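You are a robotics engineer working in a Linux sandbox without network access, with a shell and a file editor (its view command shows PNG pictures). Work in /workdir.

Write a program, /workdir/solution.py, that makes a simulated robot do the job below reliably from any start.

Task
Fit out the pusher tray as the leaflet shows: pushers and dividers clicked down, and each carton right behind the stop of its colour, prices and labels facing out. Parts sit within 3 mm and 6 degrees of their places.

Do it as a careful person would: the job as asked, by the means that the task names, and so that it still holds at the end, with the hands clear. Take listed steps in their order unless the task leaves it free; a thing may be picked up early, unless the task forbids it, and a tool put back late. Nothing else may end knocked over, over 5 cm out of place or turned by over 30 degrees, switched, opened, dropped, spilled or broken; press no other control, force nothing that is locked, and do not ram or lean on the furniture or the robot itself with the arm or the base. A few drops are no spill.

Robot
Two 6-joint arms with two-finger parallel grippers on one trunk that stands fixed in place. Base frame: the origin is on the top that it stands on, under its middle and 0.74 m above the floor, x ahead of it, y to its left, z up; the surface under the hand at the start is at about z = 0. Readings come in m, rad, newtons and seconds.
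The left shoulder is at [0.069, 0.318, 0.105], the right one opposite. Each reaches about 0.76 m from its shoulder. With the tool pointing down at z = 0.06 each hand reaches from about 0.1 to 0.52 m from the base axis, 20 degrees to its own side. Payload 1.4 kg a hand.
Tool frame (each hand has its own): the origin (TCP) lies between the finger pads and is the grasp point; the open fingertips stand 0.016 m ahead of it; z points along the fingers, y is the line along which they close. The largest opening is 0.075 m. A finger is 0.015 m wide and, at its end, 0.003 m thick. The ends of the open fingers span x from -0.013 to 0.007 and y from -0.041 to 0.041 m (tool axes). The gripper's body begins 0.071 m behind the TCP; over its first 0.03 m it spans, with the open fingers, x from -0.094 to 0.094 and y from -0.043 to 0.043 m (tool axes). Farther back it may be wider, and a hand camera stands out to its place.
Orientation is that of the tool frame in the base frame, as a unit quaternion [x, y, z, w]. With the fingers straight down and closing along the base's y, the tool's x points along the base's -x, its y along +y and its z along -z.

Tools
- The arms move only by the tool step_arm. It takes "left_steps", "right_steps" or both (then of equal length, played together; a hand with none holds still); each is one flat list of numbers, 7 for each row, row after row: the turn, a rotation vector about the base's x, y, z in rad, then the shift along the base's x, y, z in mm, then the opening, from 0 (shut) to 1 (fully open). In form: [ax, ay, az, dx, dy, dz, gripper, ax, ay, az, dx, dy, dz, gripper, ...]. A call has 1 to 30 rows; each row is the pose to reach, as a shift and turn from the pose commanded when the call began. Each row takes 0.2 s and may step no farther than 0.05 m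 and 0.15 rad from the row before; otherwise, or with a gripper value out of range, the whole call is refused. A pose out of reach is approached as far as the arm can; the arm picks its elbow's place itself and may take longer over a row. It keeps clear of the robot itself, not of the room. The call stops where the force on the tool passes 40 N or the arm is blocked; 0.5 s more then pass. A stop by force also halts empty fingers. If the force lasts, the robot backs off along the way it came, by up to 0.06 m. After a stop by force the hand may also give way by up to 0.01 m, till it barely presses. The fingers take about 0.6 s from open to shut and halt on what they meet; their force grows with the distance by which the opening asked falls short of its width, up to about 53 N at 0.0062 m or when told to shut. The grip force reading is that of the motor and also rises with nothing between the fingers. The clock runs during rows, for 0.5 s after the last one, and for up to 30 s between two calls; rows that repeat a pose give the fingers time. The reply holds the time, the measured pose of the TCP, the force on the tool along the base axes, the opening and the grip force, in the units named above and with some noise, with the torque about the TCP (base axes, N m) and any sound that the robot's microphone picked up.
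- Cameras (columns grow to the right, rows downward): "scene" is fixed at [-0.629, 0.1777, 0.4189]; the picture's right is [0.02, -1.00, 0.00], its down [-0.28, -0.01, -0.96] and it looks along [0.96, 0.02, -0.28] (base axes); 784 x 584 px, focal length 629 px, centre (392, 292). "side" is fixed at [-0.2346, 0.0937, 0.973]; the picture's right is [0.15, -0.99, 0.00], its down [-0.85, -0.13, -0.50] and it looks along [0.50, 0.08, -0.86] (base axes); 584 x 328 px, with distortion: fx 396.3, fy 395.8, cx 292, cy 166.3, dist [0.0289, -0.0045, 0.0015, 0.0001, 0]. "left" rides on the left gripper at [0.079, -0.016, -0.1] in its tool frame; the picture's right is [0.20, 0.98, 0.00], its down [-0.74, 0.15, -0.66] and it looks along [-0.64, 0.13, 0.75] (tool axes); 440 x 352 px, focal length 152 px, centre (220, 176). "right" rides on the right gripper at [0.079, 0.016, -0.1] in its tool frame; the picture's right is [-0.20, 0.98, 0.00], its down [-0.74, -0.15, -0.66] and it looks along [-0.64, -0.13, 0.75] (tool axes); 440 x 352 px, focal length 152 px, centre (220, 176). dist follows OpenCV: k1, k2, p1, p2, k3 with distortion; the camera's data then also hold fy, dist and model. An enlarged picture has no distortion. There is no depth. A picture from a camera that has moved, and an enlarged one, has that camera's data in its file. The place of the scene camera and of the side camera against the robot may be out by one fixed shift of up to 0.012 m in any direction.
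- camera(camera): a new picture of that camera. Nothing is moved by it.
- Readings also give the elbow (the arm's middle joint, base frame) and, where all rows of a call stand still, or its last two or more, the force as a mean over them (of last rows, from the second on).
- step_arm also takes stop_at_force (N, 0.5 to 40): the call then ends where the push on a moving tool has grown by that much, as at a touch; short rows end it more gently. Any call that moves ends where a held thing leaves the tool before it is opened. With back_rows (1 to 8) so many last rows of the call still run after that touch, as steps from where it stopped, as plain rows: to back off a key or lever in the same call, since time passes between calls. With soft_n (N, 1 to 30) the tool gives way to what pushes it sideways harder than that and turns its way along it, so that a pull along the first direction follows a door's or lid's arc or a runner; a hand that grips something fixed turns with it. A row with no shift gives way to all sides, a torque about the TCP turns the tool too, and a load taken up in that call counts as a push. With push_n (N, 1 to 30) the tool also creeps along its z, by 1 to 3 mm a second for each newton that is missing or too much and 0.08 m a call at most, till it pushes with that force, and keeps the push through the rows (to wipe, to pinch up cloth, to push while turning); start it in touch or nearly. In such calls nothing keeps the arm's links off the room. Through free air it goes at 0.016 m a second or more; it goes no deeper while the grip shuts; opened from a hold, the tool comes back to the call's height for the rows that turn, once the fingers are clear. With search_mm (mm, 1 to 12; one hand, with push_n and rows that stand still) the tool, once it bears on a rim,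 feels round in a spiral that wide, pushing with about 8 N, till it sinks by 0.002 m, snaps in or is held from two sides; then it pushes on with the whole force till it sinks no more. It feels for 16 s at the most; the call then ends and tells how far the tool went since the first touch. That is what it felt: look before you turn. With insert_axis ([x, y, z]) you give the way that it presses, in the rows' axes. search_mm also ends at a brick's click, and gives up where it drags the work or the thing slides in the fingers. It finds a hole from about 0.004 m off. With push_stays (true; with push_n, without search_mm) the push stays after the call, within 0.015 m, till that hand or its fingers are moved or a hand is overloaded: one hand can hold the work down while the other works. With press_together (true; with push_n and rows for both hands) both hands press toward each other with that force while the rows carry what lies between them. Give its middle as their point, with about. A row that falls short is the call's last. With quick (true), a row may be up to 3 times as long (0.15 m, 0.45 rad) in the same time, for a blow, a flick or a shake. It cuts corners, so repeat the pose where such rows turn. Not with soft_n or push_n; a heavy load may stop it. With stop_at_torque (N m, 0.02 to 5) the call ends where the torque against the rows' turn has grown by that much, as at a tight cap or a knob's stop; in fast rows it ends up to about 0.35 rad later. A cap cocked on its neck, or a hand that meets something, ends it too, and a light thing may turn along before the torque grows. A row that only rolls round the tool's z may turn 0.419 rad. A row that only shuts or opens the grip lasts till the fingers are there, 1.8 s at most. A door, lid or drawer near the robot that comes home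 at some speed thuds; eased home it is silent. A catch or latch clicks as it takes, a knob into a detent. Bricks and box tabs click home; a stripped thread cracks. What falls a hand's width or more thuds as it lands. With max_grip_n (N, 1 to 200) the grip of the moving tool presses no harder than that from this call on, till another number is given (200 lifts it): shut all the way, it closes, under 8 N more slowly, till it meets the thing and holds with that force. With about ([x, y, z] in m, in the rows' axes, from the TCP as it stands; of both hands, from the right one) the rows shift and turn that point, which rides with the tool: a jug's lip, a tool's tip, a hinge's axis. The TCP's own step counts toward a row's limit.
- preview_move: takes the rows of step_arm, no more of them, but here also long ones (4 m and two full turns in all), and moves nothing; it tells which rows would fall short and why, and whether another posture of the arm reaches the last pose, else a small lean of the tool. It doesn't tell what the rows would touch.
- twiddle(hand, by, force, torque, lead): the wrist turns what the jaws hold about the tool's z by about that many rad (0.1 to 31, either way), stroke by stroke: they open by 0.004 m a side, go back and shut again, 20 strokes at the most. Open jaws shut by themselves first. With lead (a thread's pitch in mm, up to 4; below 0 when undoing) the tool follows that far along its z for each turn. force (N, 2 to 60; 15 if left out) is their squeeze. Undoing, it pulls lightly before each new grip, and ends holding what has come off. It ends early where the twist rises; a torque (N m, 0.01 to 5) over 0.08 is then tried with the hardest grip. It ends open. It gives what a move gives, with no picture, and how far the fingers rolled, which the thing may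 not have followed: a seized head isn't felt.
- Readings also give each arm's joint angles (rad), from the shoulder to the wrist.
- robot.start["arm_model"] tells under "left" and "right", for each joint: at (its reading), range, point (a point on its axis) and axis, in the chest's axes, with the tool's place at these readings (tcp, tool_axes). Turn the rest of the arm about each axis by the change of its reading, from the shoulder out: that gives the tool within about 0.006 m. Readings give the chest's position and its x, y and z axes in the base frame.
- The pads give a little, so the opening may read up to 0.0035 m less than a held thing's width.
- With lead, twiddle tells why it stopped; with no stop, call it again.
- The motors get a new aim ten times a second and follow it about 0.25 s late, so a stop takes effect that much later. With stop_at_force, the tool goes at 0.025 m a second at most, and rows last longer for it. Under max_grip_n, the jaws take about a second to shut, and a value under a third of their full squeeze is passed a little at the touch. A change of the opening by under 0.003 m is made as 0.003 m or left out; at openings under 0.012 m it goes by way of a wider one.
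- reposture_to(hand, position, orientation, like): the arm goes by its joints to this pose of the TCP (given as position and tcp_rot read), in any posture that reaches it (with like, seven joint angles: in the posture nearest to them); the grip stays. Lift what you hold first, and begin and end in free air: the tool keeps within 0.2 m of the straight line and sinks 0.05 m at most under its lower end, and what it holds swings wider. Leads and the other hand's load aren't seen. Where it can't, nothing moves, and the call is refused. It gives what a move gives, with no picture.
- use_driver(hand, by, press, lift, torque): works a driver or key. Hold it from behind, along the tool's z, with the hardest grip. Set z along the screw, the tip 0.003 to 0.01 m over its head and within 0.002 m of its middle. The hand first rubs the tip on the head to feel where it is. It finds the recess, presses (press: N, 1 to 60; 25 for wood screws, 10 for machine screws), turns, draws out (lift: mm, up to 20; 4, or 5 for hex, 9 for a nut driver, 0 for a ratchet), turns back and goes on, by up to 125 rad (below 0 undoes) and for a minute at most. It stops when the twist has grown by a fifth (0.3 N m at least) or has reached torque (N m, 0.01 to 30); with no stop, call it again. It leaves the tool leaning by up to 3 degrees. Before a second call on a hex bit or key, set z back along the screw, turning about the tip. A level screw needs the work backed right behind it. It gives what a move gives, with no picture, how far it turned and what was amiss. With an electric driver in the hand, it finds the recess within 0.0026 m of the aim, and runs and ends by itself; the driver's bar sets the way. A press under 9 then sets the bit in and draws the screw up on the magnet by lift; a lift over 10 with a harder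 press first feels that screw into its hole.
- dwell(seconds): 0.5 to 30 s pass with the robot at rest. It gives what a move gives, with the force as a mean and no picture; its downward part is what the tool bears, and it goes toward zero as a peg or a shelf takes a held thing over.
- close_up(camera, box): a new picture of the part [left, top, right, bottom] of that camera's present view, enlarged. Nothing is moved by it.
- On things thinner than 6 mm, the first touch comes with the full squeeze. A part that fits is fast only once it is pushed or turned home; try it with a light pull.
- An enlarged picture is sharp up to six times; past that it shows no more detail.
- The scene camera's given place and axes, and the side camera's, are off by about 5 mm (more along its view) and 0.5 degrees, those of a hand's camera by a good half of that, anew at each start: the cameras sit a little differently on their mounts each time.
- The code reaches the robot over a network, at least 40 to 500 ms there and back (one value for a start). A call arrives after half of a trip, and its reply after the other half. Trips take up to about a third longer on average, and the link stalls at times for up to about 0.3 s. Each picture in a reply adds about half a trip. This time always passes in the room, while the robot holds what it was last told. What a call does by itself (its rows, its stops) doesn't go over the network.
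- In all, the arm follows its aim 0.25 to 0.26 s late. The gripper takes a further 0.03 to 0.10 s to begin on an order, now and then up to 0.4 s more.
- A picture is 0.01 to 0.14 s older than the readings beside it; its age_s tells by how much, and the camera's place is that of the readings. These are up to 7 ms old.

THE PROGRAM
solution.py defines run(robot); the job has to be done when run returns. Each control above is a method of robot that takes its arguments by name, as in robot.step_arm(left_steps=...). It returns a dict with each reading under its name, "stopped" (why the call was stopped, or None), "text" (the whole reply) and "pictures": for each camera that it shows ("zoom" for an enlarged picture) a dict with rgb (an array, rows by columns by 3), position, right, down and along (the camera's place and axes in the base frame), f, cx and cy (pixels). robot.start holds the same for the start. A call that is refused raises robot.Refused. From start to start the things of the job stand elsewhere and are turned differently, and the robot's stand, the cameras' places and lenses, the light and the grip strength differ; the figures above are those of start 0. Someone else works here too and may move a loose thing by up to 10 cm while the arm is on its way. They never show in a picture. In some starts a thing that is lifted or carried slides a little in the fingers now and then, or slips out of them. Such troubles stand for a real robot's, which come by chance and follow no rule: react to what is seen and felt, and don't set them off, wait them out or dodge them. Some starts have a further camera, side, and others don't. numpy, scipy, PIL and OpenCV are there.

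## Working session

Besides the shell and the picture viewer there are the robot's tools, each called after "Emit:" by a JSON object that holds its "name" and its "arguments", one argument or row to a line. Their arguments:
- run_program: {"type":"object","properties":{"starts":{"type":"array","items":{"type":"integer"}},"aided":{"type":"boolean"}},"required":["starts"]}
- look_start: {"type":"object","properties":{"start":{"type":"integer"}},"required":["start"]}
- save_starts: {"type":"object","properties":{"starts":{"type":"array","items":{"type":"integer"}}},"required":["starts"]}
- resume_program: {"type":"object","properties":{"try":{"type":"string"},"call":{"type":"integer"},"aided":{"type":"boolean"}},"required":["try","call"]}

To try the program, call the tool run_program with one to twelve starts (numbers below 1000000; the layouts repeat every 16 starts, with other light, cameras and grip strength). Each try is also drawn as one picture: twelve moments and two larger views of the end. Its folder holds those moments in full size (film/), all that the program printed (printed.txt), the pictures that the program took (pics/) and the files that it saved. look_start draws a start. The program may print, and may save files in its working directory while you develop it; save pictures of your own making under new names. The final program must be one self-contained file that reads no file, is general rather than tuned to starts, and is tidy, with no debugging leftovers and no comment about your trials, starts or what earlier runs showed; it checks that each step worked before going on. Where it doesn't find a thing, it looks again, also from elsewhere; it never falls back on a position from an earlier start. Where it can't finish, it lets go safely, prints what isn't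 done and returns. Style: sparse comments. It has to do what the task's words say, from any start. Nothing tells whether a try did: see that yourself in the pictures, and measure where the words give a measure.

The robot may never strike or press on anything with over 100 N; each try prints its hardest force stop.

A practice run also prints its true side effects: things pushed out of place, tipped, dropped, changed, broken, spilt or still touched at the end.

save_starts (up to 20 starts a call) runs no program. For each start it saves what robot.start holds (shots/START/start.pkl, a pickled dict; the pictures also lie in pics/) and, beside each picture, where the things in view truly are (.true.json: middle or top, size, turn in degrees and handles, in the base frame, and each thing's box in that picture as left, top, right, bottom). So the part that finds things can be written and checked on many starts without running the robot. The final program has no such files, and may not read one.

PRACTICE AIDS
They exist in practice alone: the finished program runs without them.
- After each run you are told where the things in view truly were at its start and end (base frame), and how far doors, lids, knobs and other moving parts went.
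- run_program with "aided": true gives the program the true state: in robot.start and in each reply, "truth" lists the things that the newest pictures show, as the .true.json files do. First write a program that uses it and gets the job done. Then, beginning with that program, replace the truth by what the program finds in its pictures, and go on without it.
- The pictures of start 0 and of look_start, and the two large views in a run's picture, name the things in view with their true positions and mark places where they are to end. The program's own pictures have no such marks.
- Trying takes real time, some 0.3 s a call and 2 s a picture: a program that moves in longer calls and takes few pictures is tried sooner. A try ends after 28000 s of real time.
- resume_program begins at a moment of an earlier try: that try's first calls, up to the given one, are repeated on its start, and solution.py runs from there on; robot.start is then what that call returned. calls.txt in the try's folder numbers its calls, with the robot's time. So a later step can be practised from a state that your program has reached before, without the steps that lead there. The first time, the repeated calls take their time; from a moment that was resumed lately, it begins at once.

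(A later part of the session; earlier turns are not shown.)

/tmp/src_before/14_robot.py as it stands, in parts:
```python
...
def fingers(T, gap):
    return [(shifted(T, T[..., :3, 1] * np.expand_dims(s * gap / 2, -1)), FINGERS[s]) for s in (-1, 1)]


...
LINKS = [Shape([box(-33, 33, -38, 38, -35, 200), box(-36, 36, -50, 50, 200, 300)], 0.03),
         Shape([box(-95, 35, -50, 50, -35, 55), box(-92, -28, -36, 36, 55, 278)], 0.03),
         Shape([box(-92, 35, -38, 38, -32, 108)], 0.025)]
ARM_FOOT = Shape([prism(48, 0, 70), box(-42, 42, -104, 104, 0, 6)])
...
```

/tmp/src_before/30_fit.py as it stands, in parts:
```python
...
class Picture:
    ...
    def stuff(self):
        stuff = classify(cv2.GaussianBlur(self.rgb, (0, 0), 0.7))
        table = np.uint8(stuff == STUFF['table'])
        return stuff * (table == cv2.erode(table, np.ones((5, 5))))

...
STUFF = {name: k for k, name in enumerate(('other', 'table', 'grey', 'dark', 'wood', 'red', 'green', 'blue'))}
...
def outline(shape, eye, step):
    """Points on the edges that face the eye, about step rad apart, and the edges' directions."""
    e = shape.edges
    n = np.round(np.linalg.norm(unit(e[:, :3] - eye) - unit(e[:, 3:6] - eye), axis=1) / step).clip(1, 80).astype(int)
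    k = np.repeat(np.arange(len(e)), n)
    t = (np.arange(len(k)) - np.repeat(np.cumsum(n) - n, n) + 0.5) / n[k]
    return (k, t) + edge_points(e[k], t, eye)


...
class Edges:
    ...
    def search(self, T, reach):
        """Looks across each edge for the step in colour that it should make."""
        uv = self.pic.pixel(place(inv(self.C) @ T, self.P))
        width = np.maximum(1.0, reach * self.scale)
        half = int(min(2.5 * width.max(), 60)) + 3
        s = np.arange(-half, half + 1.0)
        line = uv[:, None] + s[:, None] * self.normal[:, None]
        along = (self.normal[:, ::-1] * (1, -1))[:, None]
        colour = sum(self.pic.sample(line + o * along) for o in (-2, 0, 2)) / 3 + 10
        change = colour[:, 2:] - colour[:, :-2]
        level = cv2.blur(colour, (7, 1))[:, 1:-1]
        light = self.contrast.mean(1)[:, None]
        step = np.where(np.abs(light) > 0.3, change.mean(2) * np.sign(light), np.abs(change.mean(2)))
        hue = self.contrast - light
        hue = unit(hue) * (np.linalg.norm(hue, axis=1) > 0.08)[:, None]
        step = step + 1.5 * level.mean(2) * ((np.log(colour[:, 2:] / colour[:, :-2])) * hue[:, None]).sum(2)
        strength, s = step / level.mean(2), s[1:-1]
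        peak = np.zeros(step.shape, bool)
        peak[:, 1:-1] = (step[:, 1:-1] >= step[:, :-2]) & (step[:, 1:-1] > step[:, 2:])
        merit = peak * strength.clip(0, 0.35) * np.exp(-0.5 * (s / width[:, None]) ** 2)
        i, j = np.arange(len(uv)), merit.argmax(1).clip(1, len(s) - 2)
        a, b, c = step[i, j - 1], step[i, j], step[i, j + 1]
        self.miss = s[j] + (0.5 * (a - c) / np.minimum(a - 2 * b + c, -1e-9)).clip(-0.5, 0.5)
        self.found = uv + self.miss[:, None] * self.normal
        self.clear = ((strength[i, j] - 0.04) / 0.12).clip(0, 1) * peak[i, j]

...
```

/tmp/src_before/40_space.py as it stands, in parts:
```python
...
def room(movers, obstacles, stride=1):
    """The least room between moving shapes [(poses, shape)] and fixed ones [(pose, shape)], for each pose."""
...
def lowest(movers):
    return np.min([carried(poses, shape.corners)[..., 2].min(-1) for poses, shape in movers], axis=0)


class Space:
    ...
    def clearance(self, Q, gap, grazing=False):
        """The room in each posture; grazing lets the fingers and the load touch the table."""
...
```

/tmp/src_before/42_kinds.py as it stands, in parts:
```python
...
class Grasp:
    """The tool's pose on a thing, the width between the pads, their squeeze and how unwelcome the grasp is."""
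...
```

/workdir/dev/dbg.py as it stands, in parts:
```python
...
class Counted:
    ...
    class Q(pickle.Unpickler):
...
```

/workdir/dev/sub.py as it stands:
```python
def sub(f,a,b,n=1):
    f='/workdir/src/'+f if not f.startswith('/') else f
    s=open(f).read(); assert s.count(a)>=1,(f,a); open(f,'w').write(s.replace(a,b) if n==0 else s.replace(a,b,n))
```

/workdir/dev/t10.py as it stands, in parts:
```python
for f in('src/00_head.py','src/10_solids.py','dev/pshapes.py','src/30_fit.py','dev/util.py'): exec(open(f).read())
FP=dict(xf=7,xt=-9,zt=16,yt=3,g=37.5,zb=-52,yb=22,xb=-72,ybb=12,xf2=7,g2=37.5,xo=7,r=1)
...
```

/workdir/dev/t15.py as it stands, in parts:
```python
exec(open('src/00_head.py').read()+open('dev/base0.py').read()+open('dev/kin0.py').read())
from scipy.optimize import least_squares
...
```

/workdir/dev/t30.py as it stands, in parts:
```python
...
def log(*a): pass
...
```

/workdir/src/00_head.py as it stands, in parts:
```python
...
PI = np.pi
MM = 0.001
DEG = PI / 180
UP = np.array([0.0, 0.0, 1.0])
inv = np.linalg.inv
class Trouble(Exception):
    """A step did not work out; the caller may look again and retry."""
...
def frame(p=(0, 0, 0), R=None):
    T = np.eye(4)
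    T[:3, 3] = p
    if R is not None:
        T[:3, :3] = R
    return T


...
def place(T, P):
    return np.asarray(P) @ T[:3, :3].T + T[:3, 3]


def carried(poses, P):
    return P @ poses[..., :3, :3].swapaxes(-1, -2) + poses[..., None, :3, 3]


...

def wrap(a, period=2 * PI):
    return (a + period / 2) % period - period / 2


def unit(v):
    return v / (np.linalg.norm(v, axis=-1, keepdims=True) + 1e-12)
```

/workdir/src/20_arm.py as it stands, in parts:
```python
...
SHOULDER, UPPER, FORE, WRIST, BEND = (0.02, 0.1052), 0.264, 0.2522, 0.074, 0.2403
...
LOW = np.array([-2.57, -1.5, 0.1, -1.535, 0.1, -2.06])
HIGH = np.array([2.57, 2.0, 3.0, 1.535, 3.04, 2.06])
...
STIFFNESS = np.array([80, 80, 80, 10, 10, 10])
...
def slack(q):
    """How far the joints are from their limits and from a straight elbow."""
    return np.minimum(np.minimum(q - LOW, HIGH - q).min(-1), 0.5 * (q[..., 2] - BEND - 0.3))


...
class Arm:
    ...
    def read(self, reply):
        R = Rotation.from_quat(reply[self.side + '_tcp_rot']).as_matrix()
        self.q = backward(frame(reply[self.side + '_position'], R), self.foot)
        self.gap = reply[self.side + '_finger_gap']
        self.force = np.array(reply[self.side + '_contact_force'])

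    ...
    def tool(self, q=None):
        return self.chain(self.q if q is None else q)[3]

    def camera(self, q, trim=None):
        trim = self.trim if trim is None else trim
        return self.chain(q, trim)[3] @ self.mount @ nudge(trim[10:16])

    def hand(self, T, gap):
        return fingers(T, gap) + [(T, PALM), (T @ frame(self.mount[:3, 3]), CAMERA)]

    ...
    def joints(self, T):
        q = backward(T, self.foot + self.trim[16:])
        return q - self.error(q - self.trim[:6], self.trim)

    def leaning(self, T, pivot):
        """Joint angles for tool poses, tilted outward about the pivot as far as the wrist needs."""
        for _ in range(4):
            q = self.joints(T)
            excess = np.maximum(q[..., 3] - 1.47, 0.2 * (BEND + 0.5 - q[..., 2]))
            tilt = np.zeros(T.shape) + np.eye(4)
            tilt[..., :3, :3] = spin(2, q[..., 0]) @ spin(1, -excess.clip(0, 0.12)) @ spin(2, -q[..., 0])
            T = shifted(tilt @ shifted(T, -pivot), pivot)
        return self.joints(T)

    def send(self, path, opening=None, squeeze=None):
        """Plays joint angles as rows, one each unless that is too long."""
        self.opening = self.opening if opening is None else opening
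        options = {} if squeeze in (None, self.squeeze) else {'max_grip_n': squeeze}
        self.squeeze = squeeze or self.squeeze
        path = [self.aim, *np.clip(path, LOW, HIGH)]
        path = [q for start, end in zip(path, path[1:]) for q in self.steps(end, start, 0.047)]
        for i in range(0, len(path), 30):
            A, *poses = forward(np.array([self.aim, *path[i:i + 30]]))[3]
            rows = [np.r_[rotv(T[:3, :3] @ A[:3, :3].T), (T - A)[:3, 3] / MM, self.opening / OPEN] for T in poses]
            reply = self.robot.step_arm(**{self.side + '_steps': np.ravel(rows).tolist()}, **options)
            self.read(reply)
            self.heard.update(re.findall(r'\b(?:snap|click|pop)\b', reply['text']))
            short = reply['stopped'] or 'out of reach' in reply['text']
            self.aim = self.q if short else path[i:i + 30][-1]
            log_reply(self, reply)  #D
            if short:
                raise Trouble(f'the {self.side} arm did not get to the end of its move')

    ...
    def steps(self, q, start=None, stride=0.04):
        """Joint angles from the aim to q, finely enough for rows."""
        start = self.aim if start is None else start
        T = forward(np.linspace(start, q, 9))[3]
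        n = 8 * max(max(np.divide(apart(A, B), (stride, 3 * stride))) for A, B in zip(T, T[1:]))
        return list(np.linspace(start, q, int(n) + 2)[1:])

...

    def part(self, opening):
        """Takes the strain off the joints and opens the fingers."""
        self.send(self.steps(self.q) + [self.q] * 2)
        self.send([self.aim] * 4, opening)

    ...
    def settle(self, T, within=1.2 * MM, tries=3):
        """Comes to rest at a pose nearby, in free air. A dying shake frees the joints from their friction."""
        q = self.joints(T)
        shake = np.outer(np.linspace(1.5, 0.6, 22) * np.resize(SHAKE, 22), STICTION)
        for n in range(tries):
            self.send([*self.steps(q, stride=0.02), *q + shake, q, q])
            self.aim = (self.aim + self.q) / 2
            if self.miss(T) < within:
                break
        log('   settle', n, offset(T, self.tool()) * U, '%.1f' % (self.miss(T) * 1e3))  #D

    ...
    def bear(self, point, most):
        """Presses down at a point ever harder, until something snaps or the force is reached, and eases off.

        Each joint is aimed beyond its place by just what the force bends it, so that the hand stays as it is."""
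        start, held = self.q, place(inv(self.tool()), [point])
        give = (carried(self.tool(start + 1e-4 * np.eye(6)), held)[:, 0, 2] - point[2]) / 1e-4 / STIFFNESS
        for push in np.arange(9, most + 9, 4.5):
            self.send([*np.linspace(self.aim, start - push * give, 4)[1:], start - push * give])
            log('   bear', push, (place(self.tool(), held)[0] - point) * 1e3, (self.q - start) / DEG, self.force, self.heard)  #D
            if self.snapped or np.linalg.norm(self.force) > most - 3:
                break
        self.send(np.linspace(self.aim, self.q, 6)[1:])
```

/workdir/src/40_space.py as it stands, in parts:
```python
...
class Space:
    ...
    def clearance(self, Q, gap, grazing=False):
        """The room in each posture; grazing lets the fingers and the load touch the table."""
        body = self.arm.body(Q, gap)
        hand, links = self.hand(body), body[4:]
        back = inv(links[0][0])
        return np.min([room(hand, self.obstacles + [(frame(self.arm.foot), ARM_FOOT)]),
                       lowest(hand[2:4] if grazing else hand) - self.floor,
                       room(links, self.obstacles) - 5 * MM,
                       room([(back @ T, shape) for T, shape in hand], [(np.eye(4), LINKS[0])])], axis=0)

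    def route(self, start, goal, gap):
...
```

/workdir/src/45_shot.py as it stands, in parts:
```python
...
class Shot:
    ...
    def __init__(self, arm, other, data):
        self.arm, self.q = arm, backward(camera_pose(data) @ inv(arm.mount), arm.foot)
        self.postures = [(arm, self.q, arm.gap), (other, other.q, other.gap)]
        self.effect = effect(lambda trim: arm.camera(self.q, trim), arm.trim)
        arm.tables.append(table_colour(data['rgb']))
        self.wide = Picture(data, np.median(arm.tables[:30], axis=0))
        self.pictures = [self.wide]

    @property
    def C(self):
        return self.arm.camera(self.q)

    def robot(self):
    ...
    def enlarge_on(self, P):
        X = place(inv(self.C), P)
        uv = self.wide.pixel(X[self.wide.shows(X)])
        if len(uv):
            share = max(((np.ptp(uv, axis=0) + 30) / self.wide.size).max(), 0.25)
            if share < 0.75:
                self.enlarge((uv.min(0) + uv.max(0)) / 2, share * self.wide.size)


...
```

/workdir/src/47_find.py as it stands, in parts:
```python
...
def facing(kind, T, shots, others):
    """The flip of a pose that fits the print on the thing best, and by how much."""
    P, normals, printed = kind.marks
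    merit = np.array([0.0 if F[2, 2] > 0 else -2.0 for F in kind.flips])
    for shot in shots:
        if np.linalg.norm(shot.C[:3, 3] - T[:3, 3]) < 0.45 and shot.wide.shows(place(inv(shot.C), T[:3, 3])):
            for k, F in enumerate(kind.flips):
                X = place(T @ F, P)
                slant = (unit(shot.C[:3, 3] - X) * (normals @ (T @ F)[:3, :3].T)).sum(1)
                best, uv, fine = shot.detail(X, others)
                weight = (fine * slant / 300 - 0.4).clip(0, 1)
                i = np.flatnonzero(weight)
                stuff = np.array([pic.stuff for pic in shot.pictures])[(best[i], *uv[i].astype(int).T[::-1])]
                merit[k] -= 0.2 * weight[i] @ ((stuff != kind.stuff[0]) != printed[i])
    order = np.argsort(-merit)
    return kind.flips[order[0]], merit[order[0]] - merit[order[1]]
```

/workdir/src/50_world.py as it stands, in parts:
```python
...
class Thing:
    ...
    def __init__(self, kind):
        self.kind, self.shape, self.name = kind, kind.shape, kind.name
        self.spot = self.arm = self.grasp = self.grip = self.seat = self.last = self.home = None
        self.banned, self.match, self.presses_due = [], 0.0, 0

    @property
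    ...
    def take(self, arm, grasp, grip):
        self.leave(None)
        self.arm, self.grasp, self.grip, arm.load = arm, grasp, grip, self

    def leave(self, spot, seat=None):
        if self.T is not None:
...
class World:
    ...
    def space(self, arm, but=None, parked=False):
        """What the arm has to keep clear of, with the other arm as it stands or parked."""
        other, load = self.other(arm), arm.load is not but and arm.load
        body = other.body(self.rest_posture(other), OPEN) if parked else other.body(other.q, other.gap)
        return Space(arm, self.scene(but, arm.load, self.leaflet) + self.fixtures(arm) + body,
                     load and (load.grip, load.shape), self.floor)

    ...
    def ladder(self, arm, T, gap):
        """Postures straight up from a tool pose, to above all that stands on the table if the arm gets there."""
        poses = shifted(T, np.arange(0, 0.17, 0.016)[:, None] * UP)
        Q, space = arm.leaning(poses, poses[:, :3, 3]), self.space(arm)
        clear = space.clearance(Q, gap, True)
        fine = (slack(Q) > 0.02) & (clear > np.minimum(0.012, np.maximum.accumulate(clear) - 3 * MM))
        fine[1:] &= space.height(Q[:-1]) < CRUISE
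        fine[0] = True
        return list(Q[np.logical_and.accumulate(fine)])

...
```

```bash
cd /workdir; cp -r src src_023; cat dev/sub.py; cat > dev/p1.py <<'E'
exec(open('dev/sub.py').read())
sub('00_head.py','''def wrap(a, period=2 * PI):
    return (a + period / 2) % period - period / 2


''','')
sub('20_arm.py','''            self.aim = self.q if short else path[i:i + 30][-1]
''','''            self.aim = self.q - self.give(self.force) if short else path[i:i + 30][-1]
''')
sub('20_arm.py','''    def send(self, path''','''    def give(self, force, point=(0, 0, 0)):
        """How far a force on a point of the tool bends each joint."""
        P = carried(self.tool(self.q + 1e-4 * np.eye(6)), np.array([point]))[:, 0]
        return (P - place(self.tool(), point)) @ force / 1e-4 / STIFFNESS

    def send(self, path''')
sub('20_arm.py','''    def part(self, opening):
        """Takes the strain off the joints and opens the fingers."""
        self.send(self.steps(self.q) + [self.q] * 2)
''','''    def relax(self):
        """Takes the strain off the joints."""
        for _ in range(3):
            self.send([*np.linspace(self.aim, self.q, 5)[1:], self.q])
            if np.linalg.norm(self.force) < 10:
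                break
            self.aim = self.q - self.give(self.force)

    def part(self, opening):
        self.relax()
''')
sub('20_arm.py','''        q = self.joints(T)
        shake =''','''        q = self.joints(T)
        if slack(q) < -0.03:
            raise Trouble(f'the {self.side} arm is at the end of its range')
        shake =''')
sub('20_arm.py','''        for n in range(tries):''','''        for _ in range(tries):''')
sub('20_arm.py',"log('   settle', n, offset","log('   settle', _, offset")
s=open('src/20_arm.py').read()
i=s.index("        start, held = self.q, place(inv(self.tool()), [point])")
s=s[:i]+'''        start, give = self.q, self.give(UP, place(inv(self.tool()), point))
        with suppress(Trouble):
            for push in np.arange(9, most + 9, 4.5):
                self.send([*np.linspace(self.aim, start - push * give, 4)[1:], start - push * give])
                log('   bear', push, (self.tool() - self.tool(start))[:3, 3] * 1e3, (self.q - start) / DEG, self.force, self.heard)  #D
                if self.snapped or np.linalg.norm(self.force) > most - 3:
                    break
        self.relax()


'''
open('src/20_arm.py','w').write(s)

sub('30_fit.py','''.clip(1, 80).astype(int)
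''','''
    n = n.clip(3 if len(shape.solids) == 1 else 1, 80).astype(int)
''')
sub('30_fit.py','''        hue = self.contrast - light
        hue = unit(hue) * (np.linalg.norm(hue, axis=1) > 0.08)[:, None]
        step = step + 1.5 * level.mean(2) * ((np.log(colour[:, 2:] / colour[:, :-2])) * hue[:, None]).sum(2)
        strength, s = step / level.mean(2), s[1:-1]
''','''        hue = self.contrast - light
        vivid = np.linalg.norm(hue, axis=1)[:, None]
        tint = (np.log(colour[:, 2:] / colour[:, :-2]) * unit(hue)[:, None]).sum(2) * (vivid > 0.08)
        step = step + 1.5 * level * tint
        strength, s = step / level * np.where(vivid > 0.5, (5 * tint / vivid.clip(0.5) - 0.5).clip(0, 1), 1), s[1:-1]
''')
sub('30_fit.py','level = cv2.blur(colour, (7, 1))[:, 1:-1]','level = cv2.blur(colour, (7, 1))[:, 1:-1].mean(2)')

sub('40_space.py','''        return np.min([room(hand, self.obstacles + [(frame(self.arm.foot), ARM_FOOT)]),
                       lowest(hand[2:4] if grazing else hand) - self.floor,
                       room(links, self.obstacles) - 5 * MM,
                       room([(back @ T, shape) for T, shape in hand], [(np.eye(4), LINKS[0])])], axis=0)
''','''        own = np.minimum(room(hand, [(frame(self.arm.foot), ARM_FOOT)]),
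                         room([(back @ T, shape) for T, shape in hand], [(np.eye(4), LINKS[0])]))
        return np.min([room(hand, self.obstacles), room(links, self.obstacles) - 5 * MM, own - 7 * MM,
                       lowest(hand[2:4] if grazing else hand) - self.floor], axis=0)
''')

sub('45_shot.py','''        self.pictures = [self.wide]

    @property
    def C(self):
        return self.arm.camera(self.q)
''','''        self.pictures, self.correction = [self.wide], np.eye(4)

    @property
    def C(self):
        return self.correction @ self.arm.camera(self.q)
''')
sub('45_shot.py','.max(), 0.25)','.max(), 0.17)')

sub('47_find.py','''merit = np.array([0.0 if F[2, 2] > 0 else -2.0 for F in kind.flips])''','''merit = np.array([-6.0 * ((T @ F)[2, 2] < -0.5) for F in kind.flips])''')
sub('47_find.py','''weight[i] @ ((stuff != kind.stuff[0]) != printed[i])''','''weight[i] @ np.where(stuff == STUFF['wood'], 0.5, (stuff != kind.stuff[0]) != printed[i])''')

sub('50_world.py','''        self.banned, self.match, self.presses_due = [], 0.0, 0
''','''        self.failed_holds, self.presses_due, self.clicked, self.match = [], [], False, 0.0
''')
sub('50_world.py','''        self.arm, self.grasp, self.grip, arm.load = arm, grasp, grip, self

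''','''        self.arm, self.grasp, self.grip, self.match, arm.load = arm, grasp, grip, 0.0, self

    def regrip(self, T):
        """Notes where the held thing is in the tool's frame."""
        self.grip, self.grasp = T, Grasp(inv(T), self.grasp.width, self.grasp.squeeze, 0.0)

''')
sub('50_world.py','''        clear = space.clearance(Q, gap, True)
        fine = (slack(Q) > 0.02) & (clear > np.minimum(0.012, np.maximum.accumulate(clear) - 3 * MM))
''','''        fine = slack(Q) > -0.4
        Q[1:] = Q[1:].clip(np.maximum(LOW, (-9, -9, BEND + 0.3, -9, -9, -9)) + 0.01, HIGH - 0.01)
        clear = space.clearance(Q, gap, True)
        fine &= clear > np.minimum(0.012, np.maximum.accumulate(clear) - 3 * MM)
''')
E
python3 dev/p1.py; grep -n "shots" dev/env.py | head -3; cat dev/t30.py dev/t31.py
```

```text
def sub(f,a,b,n=1):
    f='/workdir/src/'+f if not f.startswith('/') else f
    s=open(f).read(); assert s.count(a)>=1,(f,a); open(f,'w').write(s.replace(a,b) if n==0 else s.replace(a,b,n))
8:    r=types.SimpleNamespace(); r.start=pickle.load(open(f'/workdir/shots/{s}/start.pkl','rb')); return r
28:    for d in D['shots']:
31:    for d in D['shots']:
exec(open('/workdir/dev/env.py').read())
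def log(*a): pass
def truth_world(s):
    w=World(fake(s)); L=layout(s); rng=np.random.default_rng(s)
    w.tray.spot=Spot(tpose(next(t for t in L if 'tray' in t['name'])))
    for t in L:
        sh=shape_of(t['name'])
        if sh and sh is not TRAY:
            th=next(x for x in w.things if x.shape is sh and x.spot is None); T=tpose(t)
            if t['tilt']:
                R=th.kind.rests[[abs(R[2,0])>.9 for R in th.kind.rests].index(True)]
                R=turn(z=t['yaw']*DEG-yaw_of(R))@R; T=shift(*(np.array(t['centre'])-place(R,sh.middle))[:2])@R
            th.spot=Spot(T)
    w.holder.spot=Spot(w.things[8].T@shift(z=-.012))
    for c,x in (('red',.078),('green',-.078)):
        th=next(t for t in w.things if t.shape is STOPS[c])
        if th.spot is None: th.spot=Spot(w.holder.T@shift(x,0,.012))
    K={9:(-56,221,6),14:(2,221,3),3:(9,201,-3),0:(1,209,5)}.get(s); w.leaflet.spot=Spot(w.tray.T@flat(K[0]*MM,K[1]*MM,K[2]*DEG)@shift(y=.074) if K else pickle.load(open('/workdir/dev/leaflets.pkl','rb'))[s]); w.bounds=[(w.tray.T,WALL),(w.leaflet.T,LEAFLET_BULK)]; w.floor=0
    P=np.vstack([place(T,sh.corners) for T,sh in w.scene(w.leaflet)+[(frame(a.foot),ARM_FOOT) for a in w.arms]]); w.table=ConvexHull(P[:,:2])
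    for a in w.arms: a.q=a.aim=w.rest_posture(a)
    return w
def show(steps):
    return ' '.join('%s[%s w%.0f t%.0f]%s'%(a.side[0],','.join('%.0f'%v for v in g.G[:3,3]*1e3),g.width*1e3,np.arccos(-g.G[2,2])/DEG,h if isinstance(h,str) else '') for a,g,X,h in steps)
if __name__=='__main__':
  for s in map(int,sys.argv[1:]):
    w=truth_world(s); t0=time.time(); print('==',s,[t.name for t in w.things if t.T is None] or '',end='')
    for seats in stages():
        while seats:
            best=None
            for t in w.things:
                g=[x for x in seats if x.kind is t.kind]
                if g and t.seat is None and t.T is not None:
                    p=Planner(w,t,g).search(best[0] if best else np.inf)
                    if p: best=(*p,t)
            if not best: print('  STUCK',[x.kind.name for x in seats],end=';'); break
            c,steps,sk,t=best; print(' ',t.name[0]+t.name.split()[-1][0],'%.1f'%c,'skew%.0f'%(sk/DEG) if sk else '',show(steps) if c>2.5 else steps[0][0].side[0],end=';')
            t.leave(w.tray.spot,steps[-1][3]); seats.remove(steps[-1][3])
    print(' %.0fs'%(time.time()-t0))
__name__='x'; exec(open('/workdir/dev/t30.py').read())
def why(w,arm,Q,gap,thing):
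    sp=w.space(arm,thing,parked=True); body=arm.body(Q,gap); names=['f1','f2','palm','cam','upper','fore','wrist']; out=[]
    on={id(t.shape):t.name for t in w.things}; on.update({id(WALL):'wall',id(LEAFLET_BULK):'leaflet',id(ARM_FOOT):'foot',id(MAST[0][1]):'mast0',id(MAST[1][1]):'mast'})
    for n,b in zip(names,body):
        for o in sp.obstacles+([(frame(arm.foot),ARM_FOOT)] if n in names[:4] else []):
            out.append((room([b],[o]).min(),n,on.get(id(o[1]),'otherarm')))
        if n in names[:4]: out.append((room([(inv(body[4][0])@b[0],b[1])],[(np.eye(4),LINKS[0])]).min(),n,'self'))
    return ' '.join('%s-%s %.0f'%(n,o,d*1e3) for d,n,o in sorted(out)[:2])
def gname(g): return '[%s w%.0f z(%s) x(%s)]'%(','.join('%.0f'%v for v in g.G[:3,3]*1e3),g.width*1e3,','.join('%.1f'%v for v in g.G[:3,2]),','.join('%.1f'%v for v in g.G[:3,0]))
def picks(w,t,sel=lambda g:True,top=5):
    p=Planner(w,t,[]); rows=[]
    for arm in w.arms:
        Q,c=p.on_table(arm,t.T); fine=levelled(t.T@p.G,p.opening)[1]; sl=slack(Q).min(0)
        for i,g in enumerate(p.grasps):
            if fine[i] and sel(g) and sl[i]>-.15: rows.append((min(sl[i]*.1,p.spaces[arm].clearance(Q[:,i],g.opening,True).min()),arm,i,g,Q[:,i],sl[i]))
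    print(t.name,t.T[:3,3]*1e3,len(rows))
    for v,arm,i,g,Q,sl in sorted(rows,key=lambda r:-r[0])[:top]: print('   ',arm.side,gname(g),'slack %.2f'%sl,Q[0],why(w,arm,Q,g.opening,t))
def seats(w,t,seat,top=5):
    p=Planner(w,t,[]); rows=[]; S=w.tray.T@seat.at
    for arm in w.arms:
        G=p.G; Q=np.array([arm.joints(S@G)]+[arm.leaning(X@G,X[:3,3]) for X in [S@E for E in seat.entry+[shift(z=.04)]]]); fine=levelled(S@G,p.parting)[1]; sl=slack(Q).min(0)
        for i,g in enumerate(p.grasps):
            if fine[i] and sl[i]>-.15: rows.append((min(sl[i]*.1,p.spaces[arm].clearance(Q[:,i],g.parting).min()),arm,i,g,Q[:,i],sl[i]))
    print('seat',t.name,S[:3,3]*1e3,len(rows))
    for v,arm,i,g,Q,sl in sorted(rows,key=lambda r:-r[0])[:top]: print('   ',arm.side,gname(g),'slack %.2f'%sl,Q[0],why(w,arm,Q,g.parting,t))
def fill(w,k):
    for st in stages()[:k]:
        for s in st:
            t=next(t for t in w.things if t.kind is s.kind and t.seat is None); t.leave(w.tray.spot,s)
```

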